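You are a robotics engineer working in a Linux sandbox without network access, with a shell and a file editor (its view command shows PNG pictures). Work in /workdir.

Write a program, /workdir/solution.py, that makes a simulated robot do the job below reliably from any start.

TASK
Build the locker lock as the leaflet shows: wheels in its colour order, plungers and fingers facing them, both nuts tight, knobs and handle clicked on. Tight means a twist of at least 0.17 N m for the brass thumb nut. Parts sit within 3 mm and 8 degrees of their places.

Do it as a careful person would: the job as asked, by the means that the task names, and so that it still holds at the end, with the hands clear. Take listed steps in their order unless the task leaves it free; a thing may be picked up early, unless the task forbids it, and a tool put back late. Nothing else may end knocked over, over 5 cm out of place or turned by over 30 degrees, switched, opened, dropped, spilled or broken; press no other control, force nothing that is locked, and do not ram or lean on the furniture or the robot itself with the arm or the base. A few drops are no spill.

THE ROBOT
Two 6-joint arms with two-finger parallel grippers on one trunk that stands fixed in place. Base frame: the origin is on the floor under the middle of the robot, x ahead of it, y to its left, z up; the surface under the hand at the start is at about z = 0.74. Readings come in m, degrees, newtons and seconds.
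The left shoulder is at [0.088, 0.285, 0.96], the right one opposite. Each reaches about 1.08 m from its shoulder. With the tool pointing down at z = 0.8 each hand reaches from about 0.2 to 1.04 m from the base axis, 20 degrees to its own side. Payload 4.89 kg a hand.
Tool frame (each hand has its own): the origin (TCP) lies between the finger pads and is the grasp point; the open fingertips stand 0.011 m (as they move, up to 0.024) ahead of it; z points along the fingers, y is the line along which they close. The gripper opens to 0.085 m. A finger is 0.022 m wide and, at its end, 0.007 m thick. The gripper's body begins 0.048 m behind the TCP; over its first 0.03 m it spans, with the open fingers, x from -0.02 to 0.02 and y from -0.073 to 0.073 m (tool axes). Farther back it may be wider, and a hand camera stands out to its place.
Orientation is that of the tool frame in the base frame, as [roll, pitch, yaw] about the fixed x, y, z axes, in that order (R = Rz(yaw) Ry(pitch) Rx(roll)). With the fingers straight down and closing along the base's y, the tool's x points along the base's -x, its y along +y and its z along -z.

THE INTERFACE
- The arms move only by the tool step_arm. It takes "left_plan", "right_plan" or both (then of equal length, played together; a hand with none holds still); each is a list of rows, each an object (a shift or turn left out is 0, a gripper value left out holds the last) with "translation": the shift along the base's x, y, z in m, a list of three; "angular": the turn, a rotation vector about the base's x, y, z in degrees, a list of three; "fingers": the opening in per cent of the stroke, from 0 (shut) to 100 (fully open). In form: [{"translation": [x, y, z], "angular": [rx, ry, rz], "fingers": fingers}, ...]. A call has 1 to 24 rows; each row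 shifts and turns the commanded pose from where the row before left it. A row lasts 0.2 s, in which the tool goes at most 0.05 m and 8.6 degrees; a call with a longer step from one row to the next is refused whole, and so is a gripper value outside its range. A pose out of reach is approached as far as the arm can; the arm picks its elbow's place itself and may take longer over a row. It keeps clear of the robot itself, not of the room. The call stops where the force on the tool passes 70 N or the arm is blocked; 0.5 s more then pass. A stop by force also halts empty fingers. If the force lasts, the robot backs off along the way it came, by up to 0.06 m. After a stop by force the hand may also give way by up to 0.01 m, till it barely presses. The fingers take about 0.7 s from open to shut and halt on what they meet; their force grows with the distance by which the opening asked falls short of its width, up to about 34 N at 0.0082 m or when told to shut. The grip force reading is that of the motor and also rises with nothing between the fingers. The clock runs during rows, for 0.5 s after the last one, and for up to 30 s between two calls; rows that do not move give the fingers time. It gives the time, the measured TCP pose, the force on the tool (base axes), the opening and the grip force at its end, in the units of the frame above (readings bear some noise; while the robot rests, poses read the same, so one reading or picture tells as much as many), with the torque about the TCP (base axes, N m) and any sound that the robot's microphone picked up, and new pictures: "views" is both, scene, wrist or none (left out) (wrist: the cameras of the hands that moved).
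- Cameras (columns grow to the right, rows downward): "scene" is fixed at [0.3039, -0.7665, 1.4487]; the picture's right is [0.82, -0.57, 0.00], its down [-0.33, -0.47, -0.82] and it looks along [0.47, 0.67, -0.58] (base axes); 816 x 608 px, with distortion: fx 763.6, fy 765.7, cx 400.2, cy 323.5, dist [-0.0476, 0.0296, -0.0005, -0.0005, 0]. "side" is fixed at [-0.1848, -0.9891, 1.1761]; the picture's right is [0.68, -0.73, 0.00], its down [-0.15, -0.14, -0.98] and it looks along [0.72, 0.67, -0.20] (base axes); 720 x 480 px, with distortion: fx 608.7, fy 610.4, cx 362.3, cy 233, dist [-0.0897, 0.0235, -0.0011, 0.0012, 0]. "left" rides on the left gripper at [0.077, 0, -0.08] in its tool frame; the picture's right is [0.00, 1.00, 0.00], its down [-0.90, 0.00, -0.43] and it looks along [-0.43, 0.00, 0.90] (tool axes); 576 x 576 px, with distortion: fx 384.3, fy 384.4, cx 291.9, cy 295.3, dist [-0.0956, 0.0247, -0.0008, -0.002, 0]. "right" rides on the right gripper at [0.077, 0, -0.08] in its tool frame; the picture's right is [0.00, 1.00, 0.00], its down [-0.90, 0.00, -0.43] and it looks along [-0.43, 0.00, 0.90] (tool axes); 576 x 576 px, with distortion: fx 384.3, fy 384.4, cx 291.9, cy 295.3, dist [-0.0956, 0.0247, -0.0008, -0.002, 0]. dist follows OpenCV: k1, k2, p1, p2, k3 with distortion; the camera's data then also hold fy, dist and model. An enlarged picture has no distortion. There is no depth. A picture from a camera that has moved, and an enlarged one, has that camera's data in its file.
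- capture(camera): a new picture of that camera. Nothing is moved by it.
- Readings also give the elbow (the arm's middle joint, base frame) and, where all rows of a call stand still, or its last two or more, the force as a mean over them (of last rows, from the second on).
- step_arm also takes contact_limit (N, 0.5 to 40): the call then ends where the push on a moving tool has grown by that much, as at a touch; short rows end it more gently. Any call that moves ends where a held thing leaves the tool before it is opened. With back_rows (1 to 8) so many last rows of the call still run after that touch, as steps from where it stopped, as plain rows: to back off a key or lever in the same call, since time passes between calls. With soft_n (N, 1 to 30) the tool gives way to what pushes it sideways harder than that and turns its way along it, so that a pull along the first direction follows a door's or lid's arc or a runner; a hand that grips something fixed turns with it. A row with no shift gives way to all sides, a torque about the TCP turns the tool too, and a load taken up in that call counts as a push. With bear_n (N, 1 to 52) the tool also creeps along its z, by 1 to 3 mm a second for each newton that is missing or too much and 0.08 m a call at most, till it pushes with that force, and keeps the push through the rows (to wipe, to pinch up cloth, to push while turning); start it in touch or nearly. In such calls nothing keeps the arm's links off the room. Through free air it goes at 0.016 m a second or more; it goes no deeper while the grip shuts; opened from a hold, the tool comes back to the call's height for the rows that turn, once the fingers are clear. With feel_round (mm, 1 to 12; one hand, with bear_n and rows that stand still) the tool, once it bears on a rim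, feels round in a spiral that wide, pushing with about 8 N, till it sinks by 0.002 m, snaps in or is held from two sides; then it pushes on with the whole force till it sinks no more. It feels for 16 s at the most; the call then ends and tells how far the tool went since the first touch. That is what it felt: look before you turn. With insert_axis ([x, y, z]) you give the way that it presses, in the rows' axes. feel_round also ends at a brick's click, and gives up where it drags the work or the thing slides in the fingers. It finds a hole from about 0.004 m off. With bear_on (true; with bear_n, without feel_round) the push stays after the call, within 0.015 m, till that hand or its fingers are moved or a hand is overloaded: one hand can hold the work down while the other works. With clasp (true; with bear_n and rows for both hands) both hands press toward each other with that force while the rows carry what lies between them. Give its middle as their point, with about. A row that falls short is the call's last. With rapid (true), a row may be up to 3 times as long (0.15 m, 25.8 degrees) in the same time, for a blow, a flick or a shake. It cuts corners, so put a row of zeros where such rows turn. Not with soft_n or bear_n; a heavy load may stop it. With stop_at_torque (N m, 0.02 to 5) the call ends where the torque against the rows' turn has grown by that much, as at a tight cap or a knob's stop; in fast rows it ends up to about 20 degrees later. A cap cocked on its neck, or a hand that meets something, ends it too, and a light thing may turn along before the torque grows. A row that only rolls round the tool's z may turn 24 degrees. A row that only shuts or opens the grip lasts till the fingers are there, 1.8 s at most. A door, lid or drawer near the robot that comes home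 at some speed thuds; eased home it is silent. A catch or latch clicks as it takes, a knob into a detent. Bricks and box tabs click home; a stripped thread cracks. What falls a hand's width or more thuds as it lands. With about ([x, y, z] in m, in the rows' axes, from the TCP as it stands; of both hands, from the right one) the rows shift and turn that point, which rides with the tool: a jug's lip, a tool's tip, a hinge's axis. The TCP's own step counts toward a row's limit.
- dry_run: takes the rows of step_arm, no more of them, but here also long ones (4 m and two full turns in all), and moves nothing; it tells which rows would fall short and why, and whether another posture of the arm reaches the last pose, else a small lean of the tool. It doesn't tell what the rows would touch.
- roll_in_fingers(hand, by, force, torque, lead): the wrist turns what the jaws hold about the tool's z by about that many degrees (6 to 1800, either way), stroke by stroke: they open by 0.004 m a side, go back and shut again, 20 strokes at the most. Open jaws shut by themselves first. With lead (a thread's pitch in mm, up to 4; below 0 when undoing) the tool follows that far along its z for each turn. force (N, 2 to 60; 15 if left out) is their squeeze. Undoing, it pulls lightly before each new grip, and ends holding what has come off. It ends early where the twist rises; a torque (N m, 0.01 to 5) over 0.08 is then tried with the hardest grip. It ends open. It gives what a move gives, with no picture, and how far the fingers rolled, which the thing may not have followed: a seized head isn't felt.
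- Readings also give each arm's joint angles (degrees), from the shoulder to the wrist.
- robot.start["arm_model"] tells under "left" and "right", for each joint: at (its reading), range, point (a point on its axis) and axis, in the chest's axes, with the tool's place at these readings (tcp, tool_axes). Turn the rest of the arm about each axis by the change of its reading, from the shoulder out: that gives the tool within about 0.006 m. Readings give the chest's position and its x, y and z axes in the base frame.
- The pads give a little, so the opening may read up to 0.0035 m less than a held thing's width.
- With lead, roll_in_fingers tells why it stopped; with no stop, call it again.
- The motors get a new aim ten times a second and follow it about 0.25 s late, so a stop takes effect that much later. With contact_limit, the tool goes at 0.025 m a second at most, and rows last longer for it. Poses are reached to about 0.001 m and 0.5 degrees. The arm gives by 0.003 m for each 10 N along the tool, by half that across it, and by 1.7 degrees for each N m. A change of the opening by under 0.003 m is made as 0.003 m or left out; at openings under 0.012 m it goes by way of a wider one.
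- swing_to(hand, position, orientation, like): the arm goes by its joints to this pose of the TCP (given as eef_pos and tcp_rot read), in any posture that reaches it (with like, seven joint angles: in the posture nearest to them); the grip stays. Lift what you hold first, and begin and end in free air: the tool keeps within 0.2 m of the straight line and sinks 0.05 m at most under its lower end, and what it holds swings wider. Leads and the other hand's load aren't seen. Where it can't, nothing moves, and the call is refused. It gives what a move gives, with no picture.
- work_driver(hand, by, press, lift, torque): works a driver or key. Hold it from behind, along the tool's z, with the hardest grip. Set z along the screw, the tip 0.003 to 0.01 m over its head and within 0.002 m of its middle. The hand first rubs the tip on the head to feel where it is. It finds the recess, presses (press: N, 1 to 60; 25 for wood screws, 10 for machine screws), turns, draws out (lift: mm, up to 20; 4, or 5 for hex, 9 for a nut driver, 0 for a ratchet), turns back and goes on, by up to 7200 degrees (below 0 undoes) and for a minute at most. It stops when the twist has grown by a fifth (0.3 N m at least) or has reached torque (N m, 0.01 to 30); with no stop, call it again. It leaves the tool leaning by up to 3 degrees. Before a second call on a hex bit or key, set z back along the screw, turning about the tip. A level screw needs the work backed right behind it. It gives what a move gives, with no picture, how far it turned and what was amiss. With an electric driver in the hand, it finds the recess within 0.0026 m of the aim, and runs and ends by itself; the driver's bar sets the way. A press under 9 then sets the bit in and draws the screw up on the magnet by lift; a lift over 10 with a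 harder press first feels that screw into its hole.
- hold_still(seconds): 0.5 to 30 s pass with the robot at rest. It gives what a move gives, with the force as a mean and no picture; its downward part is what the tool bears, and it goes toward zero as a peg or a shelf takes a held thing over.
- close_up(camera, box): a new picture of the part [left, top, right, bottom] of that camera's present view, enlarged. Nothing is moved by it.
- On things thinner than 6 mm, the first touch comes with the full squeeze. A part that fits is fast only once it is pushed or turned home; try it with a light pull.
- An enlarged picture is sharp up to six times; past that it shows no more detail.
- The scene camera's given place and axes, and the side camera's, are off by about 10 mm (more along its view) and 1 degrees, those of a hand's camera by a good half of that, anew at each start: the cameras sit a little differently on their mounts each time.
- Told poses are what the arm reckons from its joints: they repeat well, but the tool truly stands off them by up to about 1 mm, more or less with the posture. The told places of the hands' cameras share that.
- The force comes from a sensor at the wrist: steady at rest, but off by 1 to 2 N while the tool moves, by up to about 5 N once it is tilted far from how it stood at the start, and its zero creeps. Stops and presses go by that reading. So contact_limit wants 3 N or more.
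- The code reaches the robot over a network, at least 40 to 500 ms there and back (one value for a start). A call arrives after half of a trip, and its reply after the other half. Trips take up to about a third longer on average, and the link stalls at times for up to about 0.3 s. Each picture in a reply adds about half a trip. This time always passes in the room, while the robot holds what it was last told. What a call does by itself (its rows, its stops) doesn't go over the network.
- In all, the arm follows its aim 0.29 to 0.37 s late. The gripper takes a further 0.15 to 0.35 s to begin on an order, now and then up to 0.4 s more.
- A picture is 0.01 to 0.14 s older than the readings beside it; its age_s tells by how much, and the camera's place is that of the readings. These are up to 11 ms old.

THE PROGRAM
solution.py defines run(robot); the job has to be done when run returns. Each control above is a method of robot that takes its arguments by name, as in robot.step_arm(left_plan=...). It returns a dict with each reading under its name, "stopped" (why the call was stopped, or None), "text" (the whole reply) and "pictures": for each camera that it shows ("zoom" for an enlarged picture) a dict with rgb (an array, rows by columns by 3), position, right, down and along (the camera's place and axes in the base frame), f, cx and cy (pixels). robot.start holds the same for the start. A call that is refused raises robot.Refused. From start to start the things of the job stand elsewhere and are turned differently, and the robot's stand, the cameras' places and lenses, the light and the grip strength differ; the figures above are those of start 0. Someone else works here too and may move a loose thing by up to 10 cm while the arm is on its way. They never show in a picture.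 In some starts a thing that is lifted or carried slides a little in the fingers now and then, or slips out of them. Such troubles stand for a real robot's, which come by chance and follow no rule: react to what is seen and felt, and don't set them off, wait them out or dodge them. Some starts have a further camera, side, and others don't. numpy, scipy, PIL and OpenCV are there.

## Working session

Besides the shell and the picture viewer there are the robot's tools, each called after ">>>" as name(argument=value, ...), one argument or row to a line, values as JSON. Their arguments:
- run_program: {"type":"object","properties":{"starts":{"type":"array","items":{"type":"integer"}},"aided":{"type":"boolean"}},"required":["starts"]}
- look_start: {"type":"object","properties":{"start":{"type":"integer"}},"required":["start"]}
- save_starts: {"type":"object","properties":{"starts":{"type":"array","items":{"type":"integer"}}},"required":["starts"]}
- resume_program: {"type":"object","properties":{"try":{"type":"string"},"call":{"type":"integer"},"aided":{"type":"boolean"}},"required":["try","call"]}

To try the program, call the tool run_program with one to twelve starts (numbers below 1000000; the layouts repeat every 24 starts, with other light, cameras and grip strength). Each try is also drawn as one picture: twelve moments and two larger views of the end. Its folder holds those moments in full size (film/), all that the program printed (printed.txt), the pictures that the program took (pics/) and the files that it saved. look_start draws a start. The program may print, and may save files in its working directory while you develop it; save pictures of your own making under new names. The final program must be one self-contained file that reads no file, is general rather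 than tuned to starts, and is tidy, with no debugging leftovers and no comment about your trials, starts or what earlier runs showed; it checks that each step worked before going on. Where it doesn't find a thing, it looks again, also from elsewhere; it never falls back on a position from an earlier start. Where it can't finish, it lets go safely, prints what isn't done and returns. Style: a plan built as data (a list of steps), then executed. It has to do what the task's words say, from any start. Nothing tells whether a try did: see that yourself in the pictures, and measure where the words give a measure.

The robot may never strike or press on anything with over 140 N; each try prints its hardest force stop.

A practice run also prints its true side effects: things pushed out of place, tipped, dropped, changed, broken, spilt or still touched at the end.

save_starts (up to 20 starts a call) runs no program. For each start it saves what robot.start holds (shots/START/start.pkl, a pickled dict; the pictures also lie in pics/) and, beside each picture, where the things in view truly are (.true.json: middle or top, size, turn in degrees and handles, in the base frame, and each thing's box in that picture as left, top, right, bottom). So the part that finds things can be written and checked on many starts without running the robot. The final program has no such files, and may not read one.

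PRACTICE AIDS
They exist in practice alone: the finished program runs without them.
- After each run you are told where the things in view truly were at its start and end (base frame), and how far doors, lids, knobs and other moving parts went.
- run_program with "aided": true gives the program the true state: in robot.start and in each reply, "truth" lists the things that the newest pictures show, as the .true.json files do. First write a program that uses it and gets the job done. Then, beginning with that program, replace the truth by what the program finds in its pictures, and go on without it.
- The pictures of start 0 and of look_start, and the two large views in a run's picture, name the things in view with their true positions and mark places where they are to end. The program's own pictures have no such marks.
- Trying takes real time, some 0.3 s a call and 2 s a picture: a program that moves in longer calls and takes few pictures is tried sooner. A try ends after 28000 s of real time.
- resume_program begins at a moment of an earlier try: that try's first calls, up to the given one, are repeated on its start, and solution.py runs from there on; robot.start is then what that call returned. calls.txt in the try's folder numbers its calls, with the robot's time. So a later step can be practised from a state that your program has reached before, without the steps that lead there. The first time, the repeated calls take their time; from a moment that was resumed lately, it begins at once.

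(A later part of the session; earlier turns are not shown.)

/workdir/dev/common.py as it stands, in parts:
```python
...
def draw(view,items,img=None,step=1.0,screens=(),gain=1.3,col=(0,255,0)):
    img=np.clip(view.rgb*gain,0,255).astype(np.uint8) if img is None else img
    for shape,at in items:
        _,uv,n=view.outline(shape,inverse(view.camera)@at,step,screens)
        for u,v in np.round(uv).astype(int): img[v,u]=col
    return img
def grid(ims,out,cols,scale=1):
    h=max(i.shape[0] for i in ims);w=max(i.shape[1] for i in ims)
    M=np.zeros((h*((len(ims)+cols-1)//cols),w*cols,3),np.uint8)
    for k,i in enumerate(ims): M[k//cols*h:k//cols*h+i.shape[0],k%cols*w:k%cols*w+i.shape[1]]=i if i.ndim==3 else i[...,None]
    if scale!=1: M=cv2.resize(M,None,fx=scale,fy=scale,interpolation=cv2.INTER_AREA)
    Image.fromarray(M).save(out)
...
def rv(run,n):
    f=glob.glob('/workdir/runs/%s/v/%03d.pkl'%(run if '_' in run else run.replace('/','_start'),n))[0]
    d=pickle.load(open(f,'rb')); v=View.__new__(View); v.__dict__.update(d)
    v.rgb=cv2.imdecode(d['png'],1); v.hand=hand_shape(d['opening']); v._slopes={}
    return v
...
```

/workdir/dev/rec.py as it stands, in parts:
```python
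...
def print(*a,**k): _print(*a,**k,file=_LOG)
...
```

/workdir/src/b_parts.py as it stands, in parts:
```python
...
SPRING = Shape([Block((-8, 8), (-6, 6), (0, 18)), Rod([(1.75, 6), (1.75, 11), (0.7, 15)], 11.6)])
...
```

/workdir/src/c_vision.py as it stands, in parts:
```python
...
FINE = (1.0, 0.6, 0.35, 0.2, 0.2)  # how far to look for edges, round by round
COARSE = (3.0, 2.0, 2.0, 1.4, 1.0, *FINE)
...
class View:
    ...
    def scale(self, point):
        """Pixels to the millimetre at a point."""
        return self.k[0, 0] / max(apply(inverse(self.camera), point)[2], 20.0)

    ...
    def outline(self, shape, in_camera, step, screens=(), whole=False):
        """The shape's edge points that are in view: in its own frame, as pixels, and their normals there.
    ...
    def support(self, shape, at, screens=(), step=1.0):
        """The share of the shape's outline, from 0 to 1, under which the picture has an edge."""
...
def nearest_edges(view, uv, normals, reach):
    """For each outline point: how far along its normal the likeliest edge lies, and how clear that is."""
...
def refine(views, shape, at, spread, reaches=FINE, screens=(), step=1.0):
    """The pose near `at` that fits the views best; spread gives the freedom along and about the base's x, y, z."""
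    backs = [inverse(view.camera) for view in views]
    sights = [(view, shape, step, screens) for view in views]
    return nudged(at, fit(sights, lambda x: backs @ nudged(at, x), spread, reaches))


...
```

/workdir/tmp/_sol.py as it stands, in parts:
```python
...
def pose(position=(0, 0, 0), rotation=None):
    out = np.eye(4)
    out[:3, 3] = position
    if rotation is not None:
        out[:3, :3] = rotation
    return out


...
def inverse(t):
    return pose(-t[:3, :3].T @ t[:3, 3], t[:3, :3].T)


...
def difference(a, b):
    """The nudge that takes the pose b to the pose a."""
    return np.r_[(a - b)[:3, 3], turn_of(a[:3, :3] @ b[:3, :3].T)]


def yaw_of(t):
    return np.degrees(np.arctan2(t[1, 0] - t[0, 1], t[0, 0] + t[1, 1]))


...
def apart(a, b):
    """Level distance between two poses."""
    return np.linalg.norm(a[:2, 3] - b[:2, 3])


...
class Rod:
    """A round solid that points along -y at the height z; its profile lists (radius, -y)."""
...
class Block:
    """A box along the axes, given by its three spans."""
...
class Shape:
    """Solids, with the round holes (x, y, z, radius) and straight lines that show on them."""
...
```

```bash
cd /workdir && cat src/i_work.py src/j_steps.py; for f in dev/build.sh dev/lg.sh dev/res.sh dev/rec.py dev/state.py dev/common.py dev/show.py; do echo "### $f"; cat $f; done
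```

```text
# ---------------------------------------------------------------- moving one part

NUT_TORQUE = 0.26  # N m; 0.17 counts as tight
THREAD_LEAD = 1.0


class Handling:
    """One move of one part, from the last look at it till the hand is clear again."""

    def __init__(self, lookout, move):
        self.lookout, self.bench = lookout, lookout.bench
        self.arm, self.part, self.grasp, self.place = move.arm, move.part, move.grasp, move.place
        self.kind, self.shape = move.part.kind, move.part.kind.shape
        self.grip = inverse(move.grasp.come)  # the part's pose in the tool's frame
        self.on_level = (1.5, 1.5, 0, 0, 0, 3 if self.kind.period else 0)
        self.in_sight = True  # whether the part is known to be where the bench has it

    def tool_for(self, at, over=0.0):
        return raised(at, over) @ inverse(self.grip)

    def height(self):
        """How far the part still is over its place."""
        return (self.arm.tool @ self.grip - self.place.at)[2, 3]

    def holding(self):
        return not self.in_sight and self.arm.opening > 4 and self.arm.reading("finger_force") > 10

    def run(self):
        """Makes the move. After a setback the hand is left empty and clear, and a part that is not in sight is off the bench."""
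        try:
            self.approach()
            origin = Place(self.part.at, fall=10)
            self.take()
            try:
                self.deliver()
            except Setback:
                if self.holding():
                    self.place = origin
                    self.deliver()
                raise
        except Setback:
            if not self.in_sight:
                self.withdraw()
                self.bench.parts.remove(self.part)
            raise

    def approach(self):
        arm, part, was = self.arm, self.part, self.part.at
        self.lookout.travel(arm, arm.drawn_in(self.tool_for(was) @ pose(-STAND_OFF * UP)), opening=self.grasp.opening)
        self.in_sight = self.lookout.confirm(arm, part)
        if not self.in_sight or apart(part.at, was) > 5 or np.linalg.norm(difference(part.at, was)[3:]) > 10:
            raise Setback(f"the {self.kind.name} is not as it was last seen")

    def close_on(self, tool):
        self.in_sight = False
        if not self.arm.move(tool @ pose(-40 * UP), tool @ pose(-2 * UP), tool, pace=5, idle=2, contact_limit=6):
            if np.linalg.norm((self.arm.tool - tool)[:3, 3]) > 1.5:
                raise Setback(f"the fingers met something on their way to the {self.kind.name}")
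            self.arm.move(raised(self.arm.tool, 0.8))
        self.arm.fingers(0)
        if not -5 < self.arm.opening - self.grasp.width < 5:
            raise Setback(f"the fingers shut to {self.arm.opening:.0f} mm on the {self.kind.name}")

    def take(self):
        """Grips the part and, while it still stands on a known level, measures how it sits in the fingers."""
        arm, part = self.arm, self.part
        self.close_on(self.tool_for(part.at))
        view = arm.look(around(self.shape, part.at, 4))
        aside = view.tool[:3, 1] * (1, 1, 0)
        centred = shifted(part.at, aside * (aside @ (view.tool @ self.grip - part.at)[:3, 3]))
        squared = centred @ self.grasp.come @ inverse(self.grasp.held)
        fits = [refine([view], self.shape, centred, self.on_level)]
        if not np.allclose(squared, centred):
            fits.append(refine([view], self.shape, squared, self.on_level, COARSE))
        at = max(fits, key=lambda at: view.support(self.shape, at))
        marked = turned_to_mark(view, self.kind, at) if self.kind.mark else None
        part.at = marked if marked is not None and abs(difference(marked, at)[5]) < 12 else at
        print("  taken", arm.opening, view.support(self.shape, part.at), difference(part.at, centred), marked is not None)  #D
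        self.grip = inverse(view.tool) @ part.at
        if not arm.move(raised(arm.aim, 15), pace=5, idle=0, contact_limit=15):
            raise Setback(f"the {self.kind.name} did not come up")

    def deliver(self):
        for _ in range(3):
            self.carry()
            if self.lower():
                break
        else:
            raise Setback(f"the {self.kind.name} does not go down to its place")
        if self.place.finish == "screw":
            self.screw()
        elif self.place.finish == "click":
            self.click()
        self.let_go()
        if self.place.finish in ("seat", None):
            self.inspect()
        self.part.fitted = bool(self.place.finish)

    def has_slid(self):
        """Looks at the part in the fingers; if it sits otherwise than was thought, takes that over and says so."""
        view = self.arm.look(around(self.shape, self.arm.tool @ self.grip, 8))
        was = view.tool @ self.grip
        before = view.support(self.shape, refine([view], self.shape, was, self.on_level, FINE[2:]))
        starts = [was, view.tool @ inverse(self.grasp.held)]
        if before < 0.6:
            pads = view.tool @ pose(15 * UP)
            starts += [pads @ pose((x, 0, z), turn((0, pitch, 0))) @ inverse(pads) @ was
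                       for x, z, pitch in itertools.product((-4, 0, 4), (0, 6), (-12, 0, 12))]
        fits = [refine([view], self.shape, at, (4, 4, 4, 8, 8, 8), COARSE) for at in starts]
        after, at = max(((view.support(self.shape, at), at) for at in fits), key=lambda item: item[0])
        print("  held", self.arm.opening, before, after, difference(at, was))  #D
        if max(before, after) < 0.45:
            raise Setback(f"the {self.kind.name} is not seen in the fingers")
        if after > before + 0.1:
            self.grip = inverse(view.tool) @ at
        return after > before + 0.1

    def carry(self):
        """Brings the part over its place."""
        arm, part, place = self.arm, self.part, self.place
        try:
            for _ in range(3):
                part.at = arm.aim @ self.grip
                if place.finish and not arm.reaches(self.tool_for(place.at, place.depth), 0.5):
                    raise Setback(f"the {self.kind.name} cannot be fitted as it is held now")
                self.lookout.travel(arm, arm.drawn_in(self.tool_for(place.at, place.depth + CLEARANCE)), load=part)
                if not self.holding():
                    raise Setback(f"the {self.kind.name} slipped out of the fingers")
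                if not self.has_slid():
                    break
        finally:
            part.at = arm.tool @ self.grip
        if place.finish == "seat" and self.shape is not COVER:
            self.lookout.true_arm(arm)

    def lower(self):
        """Lets the part down by touch, feeling round if it catches; tells whether it got to its place."""
        arm, place = self.arm, self.place
        room = Relief(self.bench.things(but=self.part), 1).room(self.tool_for(place.at), hand_points(round(arm.opening), round(arm.opening) + 6))
        rest = place.proud + (np.clip(2 - room, 0, place.fall) if room < 0 else 0)
        arm.move(*(self.tool_for(place.at, place.depth + gap) for gap in (7, 2)), pace=5, idle=2, contact_limit=7)
        print("  aimed", difference(arm.tool @ self.grip, place.at))  #D
        stalls = 0
        while stalls < 3 and self.holding():
            before = self.height()
            arm.move(self.tool_for(place.at, rest - 1), pace=2.5, contact_limit=7 + 3 * stalls)
            print("  lowered", difference(arm.tool @ self.grip, place.at), arm.force)  #D
            if self.height() < rest + 1.5:
                return self.holding()
            stalls += before - self.height() < 1
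            if stalls == 2 and place.finish:
                arm.play([{}] * 2, bear_n=8, feel_round=3, insert_axis=[0, 0, -1])
                print("  felt", difference(arm.tool @ self.grip, place.at))  #D
                place.at = shifted(place.at, (arm.tool @ self.grip - place.at)[:3, 3] * (1, 1, 0) * (before - self.height() > 1.5))
        return False

    def screw(self):
        """Runs the nut down and tightens it, with the tool on the stud's axis."""
        arm, place = self.arm, self.place
        on_axis = pose(np.r_[place.at[:2, 3], self.height() + (place.at @ self.grasp.held)[2, 3]], tool_axes(yaw_of(arm.tool[:3, :3] @ DOWN)))
        if np.linalg.norm(difference(on_axis, arm.tool)) > 2:
            arm.fingers(self.grasp.opening)
            arm.move(on_axis, pace=2, contact_limit=6)
        for _ in range(6):
            tight = arm.screw(1800, NUT_TORQUE, THREAD_LEAD)
            view = arm.look(around(self.shape, place.at, 10))
            gap = max(np.arange(0, place.proud + 2, 0.5), key=lambda gap: view.support(
                self.shape, refine([view], self.shape, raised(place.at, gap), self.on_level, FINE[3:])) - gap / 100)
            print("  screwed", tight, gap, self.height())  #D
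            if tight and gap < 2.2:
                return
            if tight:
                arm.screw(-200, NUT_TORQUE, -THREAD_LEAD)
        raise Stuck("a nut does not run down tight")

    def click(self):
        """Presses the part home till it is heard to snap or withstands a light pull."""
        arm = self.arm
        for push in (24, 32, 40):
            arm.move(raised(arm.tool, -push), pace=2, contact_limit=push)
            heard = arm.reply.get("heard", "")
            print("  pressed", heard, self.height(), arm.force)  #D
            arm.lag = np.zeros(6)
            if "snap" in heard or "click" in heard or not arm.move(raised(arm.tool, 8), pace=1, contact_limit=4):
                return
        raise Setback(f"the {self.kind.name} does not click on")

    def let_go(self):
        arm = self.arm
        arm.move(raised(arm.tool, 0.3), idle=0)
        arm.fingers(max(self.grasp.width + 6, arm.opening))
        self.part.at = self.place.at
        arm.move(arm.aim @ pose(-25 * UP), arm.drawn_in(arm.aim @ pose(-STAND_OFF * UP)), pace=14)

    def inspect(self):
        """Checks that the part stands where it was left, and turns a wheel true if the fingers left it otherwise."""
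        arm, part, others = self.arm, self.part, self.bench.things(but=self.part)
        view = arm.look(around(self.shape, part.at, 10))
        at = refine([view], self.shape, part.at, self.on_level, screens=others)
        print("  left", difference(at, part.at), view.support(self.shape, at, others))  #D
        if view.support(self.shape, at, others) < 0.5 or apart(at, part.at) > 2:
            raise Setback(f"the {self.kind.name} is not where it was left")
        marked = turned_to_mark(view, self.kind, at) if self.kind.mark and self.place.finish else None
        print("  mark", marked is not None and difference(marked, part.at)[5])  #D
        if marked is not None and 3.5 < abs(difference(marked, part.at)[5]) < 20:
            tool = self.tool_for(at)
            self.close_on(tool)
            arm.move(at @ inverse(marked) @ tool, contact_limit=10)
            self.let_go()
        self.in_sight = True

    def withdraw(self):
        """Sets down whatever the hand still holds, right where it is, and backs away."""
        arm = self.arm
        if self.holding():
            arm.move(raised(arm.tool, TABLE_Z + 10 - arm.tool[2, 3]), pace=4, contact_limit=6)
            arm.move(raised(arm.tool, 0.5), idle=0)
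            arm.fingers(arm.opening + 8)
        arm.move(arm.drawn_in(arm.tool @ pose(-40 * UP)), pace=10)


# ---------------------------------------------------------------- the plan

@dataclass
class Step:
    """One part to fit: where it belongs on the base, how far it slides on, and how it is made fast. See Place."""
    kind: str
    seat: tuple
    depth: float
    finish: str = "seat"
    lean: float = 30.0
    fall: float = 0.0
    proud: float = 0.0


def build_plan(colours):
    """The leaflet's panels in their order, with the wheels' colours as read from it."""
    return [
        *(Step("spacer", (x, 0, FLOOR), 38) for x in STUDS_X),
        *(Step("collar", (x, 0, FLOOR), 30) for x in WHEELS_X),
        *(Step(f"{colour} wheel", (x, 0, 31), 21) for colour, x in zip(colours, WHEELS_X)),
        *(Step("click spring", (x, SOCKETS_Y, FLOOR), 6) for x in WHEELS_X),
        Step("cam", (CAM_X, 0, FLOOR), 30),
        Step("fence", (WHEELS_X[1], FENCE_Y, FLOOR), 16),
        Step("cover", (0, 0, 42), 19, lean=50, fall=7),
        *(Step("nut", (x, 0, 48), 12, "screw", lean=0, proud=6.3) for x in STUDS_X),
        Step("handle", (CAM_X, 0, 50.5), 11, "click", lean=12, proud=1.3),
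        *(Step("knob", (x, 0, 50), 11, "click", lean=12, proud=1.3) for x in WHEELS_X),
    ]


class Job:
    """Looks the table over and then carries the plan out, step by step."""

    def __init__(self, robot):
        self.arms = [Arm(robot, "left"), Arm(robot, "right")]
        self.bench = Bench()
        self.lookout = Lookout(self.bench, self.arms)

    def prepare(self):
        """Gives the plan."""
        lookout, (left, right) = self.lookout, self.arms
        for action, arm in ((lookout.find_base, right), (lookout.calibrate, right), (lookout.calibrate, left),
                            (lookout.find_table, left), (lookout.read_leaflet, left)):
            self.insist(lambda setbacks: action(arm), 3)
        plan = build_plan(lookout.colours)
        self.bench.wanted = [KINDS[step.kind] for step in plan]
        self.insist(lambda setbacks: lookout.survey(), 3)
        return plan

    @staticmethod
    def insist(action, tries):
        for setbacks in range(tries):
            try:
                return action(setbacks)
            except Setback as setback:
                print("SETBACK", setback)  #D
                why = setback
        raise Stuck(why)

    def fit(self, step, setbacks):
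        """Moves a part of the step's kind till one is fitted."""
        bench, kind = self.bench, KINDS[step.kind]
        goal = Place(bench.base @ pose(step.seat), step.depth, step.lean, step.fall, step.proud, step.finish)
        if not bench.loose(kind):
            self.lookout.seek(kind, goal.at[:3, 3])
        for _ in range(4):
            moves = list(filter(None, (Planner(bench, self.arms, part, setbacks).next_move(goal) for part in bench.loose(kind))))
            if not moves:
                raise Stuck(f"no {kind.name} " + ("can be gripped" if bench.loose(kind) else "is to be found"))
            move = min(moves, key=lambda m: m.cost + apart(m.part.at, goal.at) / 200)
            print("MOVE", kind.name, move.arm.name, move.cost, move.place.finish, 180 - lean_of(move.grasp.come), move.grasp.opening)  #D
            try:
                Handling(self.lookout, move).run()
            except Setback:
                if kind in bench.missing():
                    self.lookout.seek(kind, move.part.middle)
                raise
            if move.part.fitted:
                return
        raise Setback(f"the {kind.name} does not get nearer to its place")

    def stand_clear(self):
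        for arm in self.arms:
            self.insist(lambda setbacks: self.lookout.travel(arm, arm.rest), 3)


def run(robot):
    job, plan = Job(robot), None
    try:
        plan = job.prepare()
        while plan:
            job.insist(functools.partial(job.fit, plan[0]), 10)
            plan.pop(0)
            save_state("s%d" % (20 - len(plan)), job.lookout)  #D
    except (Stuck, robot.Refused) as why:
        undone = "the whole lock" if plan is None else ", ".join(step.kind for step in plan)
        print(f"Stopped because {why}. Not done: {undone}.")
    job.stand_clear()
### dev/build.sh
#!/bin/bash
# build.sh [extra.py ...] : dev build with recorder ; build.sh final : plain
cd /workdir
if [ "$1" = final ]; then cat src/[a-z]_*.py | grep -v '#D$' > solution.py; else cat src/[a-z]_*.py dev/state.py "$@" dev/rec.py > solution.py; fi
python3 -m py_compile solution.py && wc -l solution.py
### dev/lg.sh
#!/bin/bash
# lg.sh run [full] : condensed log
f=/workdir/runs/${1/\//_start}/log.txt
if [ -n "$2" ]; then grep -v "close_up\|   view" $f | sed -E 's/(\.[0-9]{2})[0-9]+/\1/g; s/ +/ /g; s/^(#[0-9]+) [0-9.+]+ /\1 /; s/step_arm //; s/_plan//; s/the force on the tool changed by as much as was asked.*as the tool got/touch/' | tr -d "',"
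else grep -v "^#\|   view" $f | sed -E 's/(\.[0-9]{2})[0-9]+/\1/g; s/ +/ /g'; fi
### dev/res.sh
#!/bin/bash
# res.sh run n "steps python list" [extra.py]: build a resume program from runs/<run>/s<n>.pkl
cd /workdir
f=/workdir/runs/${1/\//_start}/s$2.pkl
cat > tmp/res.py <<PY

def _init(self,robot):
    self.lookout=load_state(robot,'$f'); self.arms=self.lookout.arms; self.bench=self.lookout.bench
def _prep(self):
    plan=build_plan(self.lookout.colours); self.bench.wanted=[KINDS[s.kind] for s in plan]
    return [plan[i] for i in $3]
Job.__init__=_init; Job.prepare=_prep
PY
dev/build.sh tmp/res.py $4; python3 -c "import pickle;print('call',pickle.load(open('$f','rb'))['call'])"
### dev/rec.py

# ---- dev recorder
import pickle as _pk, time as _tm, os as _os, sys as _sys
_N=[0]
_look=Arm.look
def _rec_look(self,points=None):
    v=_look(self,points)
    _os.makedirs('v',exist_ok=True); _N[0]+=1; v.number=_N[0]
    d={k:x for k,x in v.__dict__.items() if k not in('hand','rgb')}
    d['png']=cv2.imencode('.png',v.rgb,[cv2.IMWRITE_PNG_COMPRESSION,1])[1]; d['call']=self.robot.n; d['opening']=self.opening; d['arm']=self.name; d['by']=_sys._getframe(1).f_code.co_name
    _pk.dump(d,open('v/%03d.pkl'%_N[0],'wb'))
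    _LOG.write('   view %d by %s\n'%(_N[0],d['by']))
    return v
Arm.look=_rec_look
_LOG=open('log.txt','w',buffering=1)
class _Rec:
    def __init__(s,r): s._r=r; s.start=r.start; s.Refused=r.Refused; s.n=0; s.t0=_tm.time()
    def __getattr__(s,name):
        f=getattr(s._r,name)
        def g(**kw):
            t=_tm.time(); r=f(**kw); s.n+=1
            hs=[h for h in('left','right') if h+'_plan' in kw or kw.get('hand')==h]
            o={k:(len(v) if 'plan' in k else v) for k,v in kw.items()}
            _LOG.write('#%d %.0f+%.1f %s %s t=%s'%(s.n,t-s.t0,_tm.time()-t,name,o,r.get('clock')))
            for h in hs: _LOG.write(' %s %s F%s M%s w%.1f/%s'%([round(x*1000,1) for x in r[h+'_eef_pos']],r[h+'_tcp_rot'],r[h+'_ft_force'],r[h+'_moment'],1000*r[h+'_grip_width'],r[h+'_finger_force']))
            extra=[l for l in r['text'].split('\n') if not l.startswith(('left_','right_','clock','chest','left joints','right joints')) and 'times; it has' not in l]
            _LOG.write(' %s\n'%(' | '.join(extra)))
            return r
        return g
_print=print
def print(*a,**k): _print(*a,**k,file=_LOG)
np.set_printoptions(precision=2,suppress=True,linewidth=200)
_run=run
def run(robot): _run(_Rec(robot))
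### dev/state.py

def save_state(name,look):
    names={id(v):k for k,v in globals().items() if isinstance(v,Shape)}
    b=look.bench
    _pk.dump(dict(call=look.arms[0].robot.n,base=b.base,table=b.table,fix={names[id(k)]:v for k,v in b.fixtures.items()},parts=[(p.kind.name,p.at,p.fitted) for p in b.parts],
       arms=[{k:getattr(a,k) for k in('offset','mount','told_mount','doubt','wall','shoulder','lens','lag')} for a in look.arms],colours=look.colours),open(name+'.pkl','wb'))

def load_state(robot,path):
    d=_pk.load(open(path,'rb'))
    arms=[]
    for name,a in zip(('left','right'),d['arms']):
        arm=Arm.__new__(Arm); arm.robot,arm.name,arm.side,arm.reply=robot,name,1 if name=='left' else -1,None
        arm.lag=np.zeros(6); arm.__dict__.update(a); arm.rest=pose((370, 310 * arm.side, 1000), DOWN); arms.append(arm)
    r=robot.hold_still(seconds=0.5)
    for a in arms: a.reply=r
    robot.n=d['call']+1
    b=Bench(); b.base,b.table=d['base'],d['table']; b.fixtures={globals()[k]:v for k,v in d['fix'].items()}
    b.parts=[Part(KINDS[n],at,f) for n,at,f in d['parts']]
    look=Lookout(b,arms); look.colours=d['colours']
    return look
### dev/common.py
import sys,json,glob,os,pickle
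import numpy as np, cv2
from PIL import Image
np.set_printoptions(precision=2,suppress=True,linewidth=200)
def load_src(pat='*'):
    g={'__name__':'sol'}
    import types
    m=types.ModuleType('sol'); sys.modules['sol']=m
    src=''.join(open(f).read() for f in sorted(glob.glob('/workdir/src/[a-z]_%s.py'%pat)))
    open('/workdir/tmp/_sol.py','w').write(src)
    exec(compile(src,'/workdir/tmp/_sol.py','exec'),m.__dict__)
    return m
S=load_src()
globals().update({k:v for k,v in S.__dict__.items() if not k.startswith('__')})
def pic(f):
    j=json.load(open(f[:-4]+'.json')); j['rgb']=np.array(Image.open(f).convert('RGB')); return j
def draw(view,items,img=None,step=1.0,screens=(),gain=1.3,col=(0,255,0)):
    img=np.clip(view.rgb*gain,0,255).astype(np.uint8) if img is None else img
    for shape,at in items:
        _,uv,n=view.outline(shape,inverse(view.camera)@at,step,screens)
        for u,v in np.round(uv).astype(int): img[v,u]=col
    return img
def grid(ims,out,cols,scale=1):
    h=max(i.shape[0] for i in ims);w=max(i.shape[1] for i in ims)
    M=np.zeros((h*((len(ims)+cols-1)//cols),w*cols,3),np.uint8)
    for k,i in enumerate(ims): M[k//cols*h:k//cols*h+i.shape[0],k%cols*w:k%cols*w+i.shape[1]]=i if i.ndim==3 else i[...,None]
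    if scale!=1: M=cv2.resize(M,None,fx=scale,fy=scale,interpolation=cv2.INTER_AREA)
    Image.fromarray(M).save(out)
def tri(obs):
    A=np.zeros((3,3));b=np.zeros(3)
    for v,uv in obs:
        o=v.camera[:3,3]; d=v.camera[:3,:3]@np.linalg.inv(v.k)@[uv[0],uv[1],1]; d/=np.linalg.norm(d)
        M=np.eye(3)-np.outer(d,d);A+=M;b+=M@o
    return np.linalg.solve(A,b)
def rv(run,n):
    f=glob.glob('/workdir/runs/%s/v/%03d.pkl'%(run if '_' in run else run.replace('/','_start'),n))[0]
    d=pickle.load(open(f,'rb')); v=View.__new__(View); v.__dict__.update(d)
    v.rgb=cv2.imdecode(d['png'],1); v.hand=hand_shape(d['opening']); v._slopes={}
    return v
def truth(s):
    return json.load(open('/workdir/shots/%d/pics/000_scene.true.json'%(s%24)))['things']
### dev/show.py
# show.py run first last [cols] [scale] | show.py run n,n,n
import sys; sys.path.insert(0,'/workdir/dev')
import pickle,cv2,numpy as np,glob
from PIL import Image
run=sys.argv[1].replace('/','_start')
ns=[]
for w in sys.argv[2].split(','):
    a=w.split('-'); ns+=list(range(int(a[0]),int(a[-1])+1))
cols=int(sys.argv[3]) if len(sys.argv)>3 else 5
sc=float(sys.argv[4]) if len(sys.argv)>4 else 0.5
ims=[]
for n in ns:
    d=pickle.load(open('/workdir/runs/%s/v/%03d.pkl'%(run,n),'rb')); im=cv2.imdecode(d['png'],1)
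    im=cv2.resize(np.clip(im*1.25,0,255).astype(np.uint8),(int(576*sc),)*2,interpolation=cv2.INTER_AREA)
    cv2.putText(im,'%d %s'%(n,d['by']),(3,14),0,0.45,(0,255,0),1); ims.append(im)
h=ims[0].shape[0]; M=np.zeros((h*((len(ims)+cols-1)//cols),h*min(cols,len(ims)),3),np.uint8)
for k,i in enumerate(ims): M[k//cols*h:(k//cols+1)*h,k%cols*h:(k%cols+1)*h]=i
Image.fromarray(M).save('/workdir/tmp/m1.png')
```

```bash
cd /workdir && export OMP_NUM_THREADS=1 && dev/lg.sh 014/0 | tail -50; grep "view" runs/014_start0/log.txt | head -40 | tr '\n' ' '; python3 dev/show.py 011/0 36,37,41,42,46,47 3 0.7
```

```text
MOVE spacer left 5.40e-06 seat 0.0 28.0
 confirm spacer 0.99 [-0.15 0.14 0. 0. 0. 0. ] False
 taken 17.8 0.89 [ 0.36 -0.03 0. 0. 0. 0. ] False
 held 17.8 0.93 0.93 [ 0.29 -0.11 -0.26 -0.13 -0.36 -0. ]
 base [-0.07 0.29] 0.86
 aimed [ 0.32 -0.2 39.93 0.2 -0.18 -0.04]
 lowered [ 0.3 -0.35 0.23 0.1 -0.15 -0.04] [ 0.1 -0.4 2.6]
 left [ 0.35 -0.29 0. 0. 0. 0. ] 0.94
 mark False
MOVE click spring left 0.00 seat 0.0 26.0
 confirm click spring 0.85 [ 0.09 0.05 0. 0. 0. -0.15] False
 taken 15.9 0.75 [-0.71 0.44 0. 0. 0. 1.29] False
 held 15.9 0.74 0.84 [ 3.77 -0.65 -4.09 -0.52 -1.67 -1.51]
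 base [ 0.08 -0.04] 0.89
 aimed [-0.39 -0.22 7.85 -0.24 0.2 -0.14]
 lowered [ 0.32 0.25 -0.15 0.25 -0.01 0.35] [-1.2 2.2 2.9]
 left [ 0.43 -0.02 0. 0. 0. 0.07] 0.96
 mark False
MOVE fence left 11.94 None 20.51 26.0
 confirm fence 0.90 [-0.78 -0.07 0. 0. 0. 0. ] False
 taken 15.9 0.91 [ 0.26 1.78 3.58 3.34 -9.43 -0.58] False
 held 15.9 0.59 0.96 [-1.19 0.55 -6.2 -4.37 4.5 0.17]
 held 15.9 0.95 0.92 [ 1.38 -0.01 -0.45 0.36 -5.76 -0.01]
 aimed [ 0.16 0.13 22.12 -0.17 -0.24 0. ]
 lowered [ 0.16 0.05 0.21 0.03 -0.23 0. ] [ 1.2 -0.5 1.3]
 left [ 0.91 -0.07 0. -0. 0. -0.07] 0.94
 mark False
MOVE fence right 0.85 seat 0.0 26.0
 confirm fence 0.89 [ 0.46 0.2 0. 0. -0. -0.12] False
 taken 15.9 0.93 [ 0.06 -0.09 0. 0. 0. 0.15] False
 held 15.9 0.94 0.94 [ 0.31 -0.02 0.03 -0.12 -1.39 0.01]
 base [-0.49 0.08] 0.86
 aimed [ 0.58 0.11 17.73 -0.08 -0.03 0.03]
 lowered [-0.13 0.72 0.2 0.12 0.17 0.03] [-3.9 1.5 2. ]
 left [ 0.04 -0.43 0. 0. 0. -0.07] 0.93
 mark False
   view 1 by confirm    view 2 by take    view 3 by has_slid    view 4 by true_arm    view 5 by inspect    view 6 by confirm    view 7 by take    view 8 by has_slid    view 9 by true_arm    view 10 by inspect    view 11 by confirm    view 12 by take    view 13 by has_slid    view 14 by has_slid    view 15 by inspect    view 16 by confirm    view 17 by take    view 18 by has_slid    view 19 by true_arm    view 20 by inspect 
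```

View /workdir/tmp/m1.png

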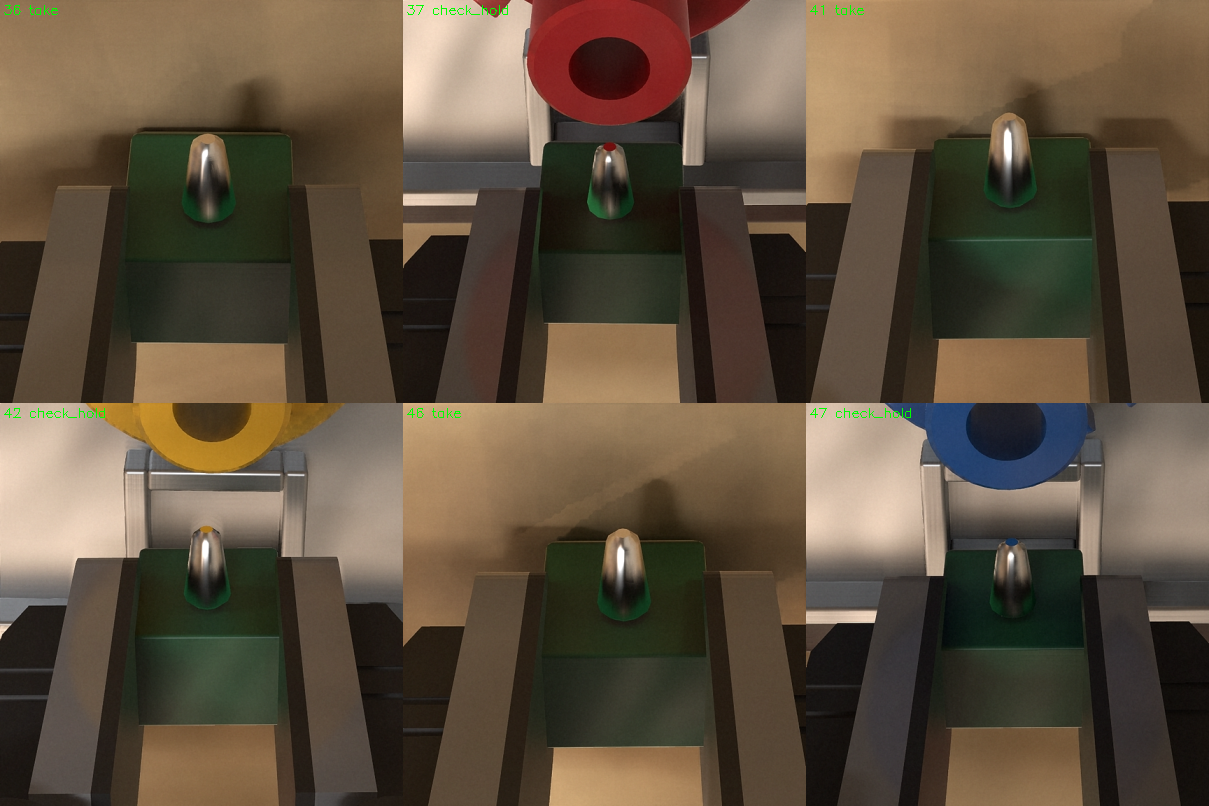

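```bash
cd /workdir && export OMP_NUM_THREADS=1 && cat > tmp/t1.py <<'E'
import sys; sys.path.insert(0,'dev')
from common import *
st=pickle.load(open('runs/008_start0/s0.pkl','rb'))
ims=[]
for n in (6,7,10):
    v=rv('014/0',n)
    if n<10:
        c=min([p[1] for p in st['parts'] if p[0]=='click spring'],key=lambda a:apart(a,v.tool))
    else: c=st['base']@pose((-98,35,22))
    at=refine([v],SPRING,c,(2,2,0,0,0,3),COARSE[2:])
    print(n,at[:3,3],yaw_of(at),v.support(SPRING,at), v.scale(at[:3,3]), (inverse(v.tool)@at)[:3,3])
    ims.append(draw(v,[(SPRING,at)],step=0.2,col=(255,0,255),gain=1.8))
grid(ims,'tmp/m1.png',3)
E
python3 tmp/t1.py
```

```text
6 [683.66 145.7  740.  ] -75.14935136831569 0.8590674475357154 9.48049645158921 [ 0.71 -0.38 97.34]
7 [683.19 145.22 740.  ] -76.0223810860322 0.8239629716939764 13.752189026836446 [ 0.55 -0.49 31.68]
10 [886.47 127.16 762.  ] -89.89009803457206 0.8537585605485879 10.381291714638103 [ 0.51 -0.02 96.55]
```

View /workdir/tmp/m1.png

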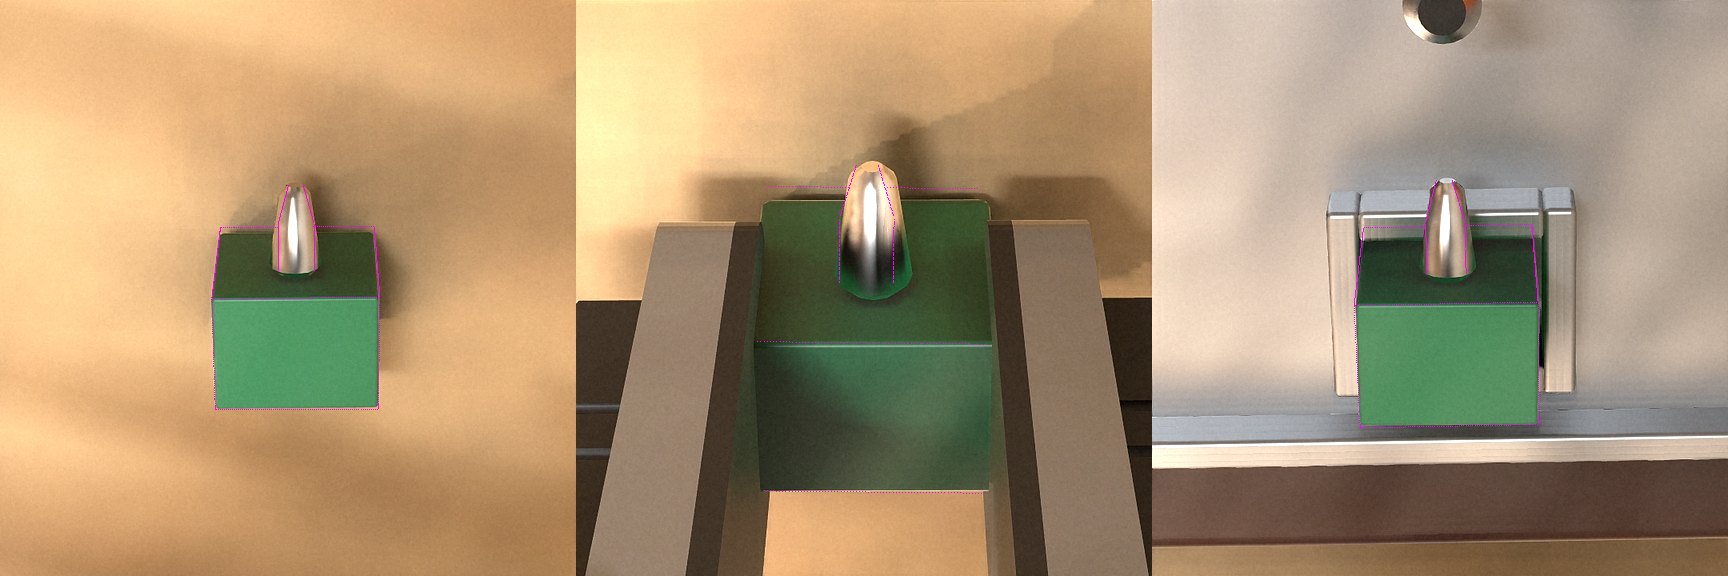

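```bash
cd /workdir && export OMP_NUM_THREADS=1 && cat dev/pfit.py; cat > tmp/t1.py <<'E'
import sys; sys.path.insert(0,'dev')
from common import *
st=pickle.load(open('runs/008_start0/s0.pkl','rb'))
def mk(p):
    z0,r0,r1,l1,zc,hx,hy,top=p
    return Shape([Block((-hx, hx), (-hy, hy), (z0, top)), Rod([(r0, 6), (r1, l1), (0.7, l1+1.2)], zc)])
p=np.array([1.5,2.3,1.5,13.6,11.6,8,6,18.])
V=[]
for run,n in (('014/0',6),('014/0',7),('014/0',10),('011/0',35),('011/0',36),('011/0',40),('011/0',41),('011/0',45),('011/0',46)):
    v=rv(run,n)
    c=min([p_[1] for p_ in st['parts'] if p_[0]=='click spring']+[st['base']@pose((-98,35,22))],key=lambda a:apart(a,v.tool))
    V.append([v,refine([v],mk(p),c,(2,2,0,0,0,3),COARSE[2:])])
def score(p):
    s=mk(p); t=0
    for v,at in V:
        at=refine([v],s,at,(2,2,0,0,0,3),(0.3,0.2),step=0.5)
        _,uv,n=v.outline(s,inverse(v.camera)@at,0.5)
        off,cl=nearest_edges(v,uv,n,4)
        t+=(cl*np.exp(-(off/2.5)**2)).mean()
    return t/len(V)
b=score(p);print(b)
for d in (0.3,0.15,0.1,0.05):
  for _ in range(2):
    for i in range(len(p)):
        for k in(-1,1):
            q=p.copy();q[i]+=k*d;s=score(q)
            if s>b+0.001:b,p=s,q
  print(b,p)
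ims=[]
for v,at in V[:6]:
    at=refine([v],mk(p),at,(2,2,0,0,0,3),FINE)
    f=refine([v],mk(p),at,(4,4,4,8,8,8),COARSE)
    print(v.support(mk(p),at),v.support(mk(p),f),difference(f,at))
    ims.append(draw(v,[(mk(p),at)],step=0.2,col=(255,0,255),gain=1.8))
grid(ims,'tmp/m1.png',3,0.8)
E
timeout 500 python3 tmp/t1.py
```

```text
from common import *
import common
def circle_n(x,y,z,r,step):
    a=np.linspace(0,2*np.pi,48,endpoint=False);c,s=np.cos(a),np.sin(a)
    return np.column_stack([x+r*c,y+r*s,z+0*a,-s,c,0*a])
def segment_n(a,b,step):
    a,b=np.asarray(a,float),np.asarray(b,float);L=np.linalg.norm(b-a);n=3 if L<3.71 else 8 if L<9.37 else 20 if L<43.3 else 80
    t=(np.arange(n)[:,None]+.5)/n
    return np.hstack([a+t*(b-a),np.tile((b-a)/L,(n,1))])
S.circle=circle_n;S.segment=segment_n
def pfit(P,sig,sights,reaches):
    """P: dict name->value ; sig: dict name->prior sd ; sights: list of (view, fn(P)->(shape,in_camera))"""
    names=list(sig);P0=dict(P)
    class Spy(dict):
        def __getitem__(s,k): s.used.add(k); return dict.__getitem__(s,k)
    for reach in reaches:
        rows=[]
        for view,fn in sights:
            sp=Spy(P);sp.used=set();shape,T=fn(sp);eye=inverse(T)[:3,3]
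            E=shape.edges(eye,1);uv=view.pixels(apply(T,E[:,:3]))
            ok=view.shows(uv)&~shape.hides(E[:,:3],eye)&~view.screened(apply(view.camera@T,E[:,:3]))
            if ok.sum()<5: continue
            al=view.pixels(apply(T,E[:,:3]+.05*E[:,3:]))-uv;n=al[:,::-1]*(1,-1)/(np.linalg.norm(al,axis=1,keepdims=True)+1e-9)
            uv,n=uv[ok],n[ok]
            px=max(1.2,reach*view.k[0,0]/np.median(apply(T,E[ok,:3])[:,2]))
            off,clear=nearest_edges(view,uv,n,px)
            J=np.zeros((len(uv),len(names)))
            for i,k in enumerate(names):
                if k in sp.used:
                    Q=dict(P);Q[k]+=.01;s2,T2=fn(Q);E2=s2.edges(eye,1)
                    if len(E2)==len(E): J[:,i]=((view.pixels(apply(T2,E2[ok,:3]))-uv)*n).sum(1)/.01
            rows.append(np.column_stack([clear,off/px,J/px]))
        t=np.vstack(rows);c,o,J=t[:,0],t[:,1],t[:,2:];ch=np.zeros(len(names))
        w0=np.array([sig[k]**-2. for k in names]);x=np.array([P[k]-P0[k] for k in names])
        for wd in (1.5,.8,.5,.5):
            W=J.T*c/(1+((o-J@ch)/wd)**2);ch=np.linalg.solve(W@J+np.diag(w0),W@o-x*w0)
        for k,d in zip(names,ch):P[k]+=d
    return P
def vec(P,n): return np.array([P[n+str(i)] for i in range(6)])
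def addvec(P,sig,n,sd,val=np.zeros(6)):
    for i in range(6):
        P.setdefault(n+str(i),val[i])
        if sd[i]: sig[n+str(i)]=sd[i]
def base(P):
    f=P['floor']
    def pin(x,y,h): return Lathe([(P['pr'],f),(P['pr'],h-P['ptl']),(P['ptr'],h)],x,y)
    s=[Block((-P['plx'],P['plx']),(-P['ply'],P['ply']),(0,P['plz'])),Block((-P['rx'],P['rx']),(-P['ry'],P['ry']),(P['plz'],f))]
    rz=(f,P['rz']);t=P['rt']
    s+=[Block((-P['rx'],P['rx']),(-P['ry'],t-P['ry']),rz),Block((-P['rx'],P['cam']-P['gap']),(P['ry'],P['ry']-t),rz),Block((P['rx'],P['cam']+P['gap']),(P['ry'],P['ry']-t),rz)]
    s+=[Block((k*P['rx'],k*(P['rx']-t)),(-P['ry'],P['ry']),rz) for k in (-1,1)]
    s+=[Lathe([(P['pr'],f),(P['sr'],P['sh']-1),(P['sr']-1,P['sh'])],k*P['stud'],0) for k in (-1,1)]
    W=[P['w2']+k*P['pitch'] for k in (-1,0,1)]
    s+=[pin(x,0,P['wh']) for x in W]+[pin(P['cam'],0,P['ch'])]+[pin(P['fx']+k*P['fp'],P['fy'],P['fh']) for k in (-1,1)]
    a,b,w,y,z=P['sa'],P['sb'],P['sw'],P['sy'],(f,P['sz'])
    for x in W:
        for k in (-1,1):
            s+=[Block((x+k*a,x+k*(a+w)),(y-b-w,y+b+w),z),Block((x-a-w,x+a+w),(y+k*b,y+k*(b+w)),z)]
    return Shape(s,[(i*P['scx'],j*P['scy'],P['scz'],P['scr']) for i in (-1,1) for j in (-1,1)])
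BP=dict(floor=24,pr=3,ptl=3,ptr=2,plx=171,ply=66,plz=21,rx=162,ry=51.5,rz=31,rt=3,cam=92.5,gap=9,sr=3,sh=60,stud=149,w2=-36.5,pitch=62,wh=53,ch=53,fx=-36.5,fp=82,fy=-34,fh=39,sa=8.3,sb=6.4,sw=3,sy=34.5,sz=29,scx=159,scy=60,scz=22.5,scr=4)
def ring(P,n): return Shape([Lathe([(P[n+'r'],0.3),(P[n+'r'],P[n+'h']-P[n+'c']),(P[n+'r']-P[n+'c'],P[n+'h'])])],[(0,0,P[n+'h'],P[n+'k'])])
def cover(P): return Shape([Block((-P['cvx'],P['cvx']),(-P['cvy'],P['cvy']),(0,6))],[(k*P['cvs'],0,6,P['cvr']) for k in (-1,1)]+[(x,0,6,P['cvR']) for x in (P['cv2']-P['cvp'],P['cv2'],P['cv2']+P['cvp'],P['cvc'])])
0.7292151166136109
0.7873658359617237 [ 1.8  2.6  1.5 13.9 11.3  8.   6.  18. ]
0.8441775696574675 [ 1.5   2.6   1.5  13.9  11.3   7.85  5.85 18.15]
0.8566784308711327 [ 1.5   2.6   1.5  13.9  11.3   7.95  5.85 18.15]
0.8596927335092103 [ 1.45  2.6   1.5  13.9  11.3   7.95  5.85 18.15]
0.9781633023604447 0.9823921700846683 [ 0.15 -0.06 -0.06 -0.24 -0.46 -0.19]
0.9760991761911118 0.9630967159333151 [-0.87 -0.22  0.8  -0.15  0.74 -0.04]
0.9079777467286647 0.9449834289342804 [ 0.58 -0.17 -0.09 -0.62 -1.64 -0.24]
0.9780525823086768 0.9846153846153847 [ 0.26 -0.14 -0.3  -0.15 -0.24  0.01]
0.9227373419473165 0.9313940079789078 [-0.64  0.41  0.31  0.92  0.93  0.11]
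0.9690575993709964 0.9748632705016014 [ 0.2  -0.05 -0.12 -0.21 -0.5  -0.13]
```

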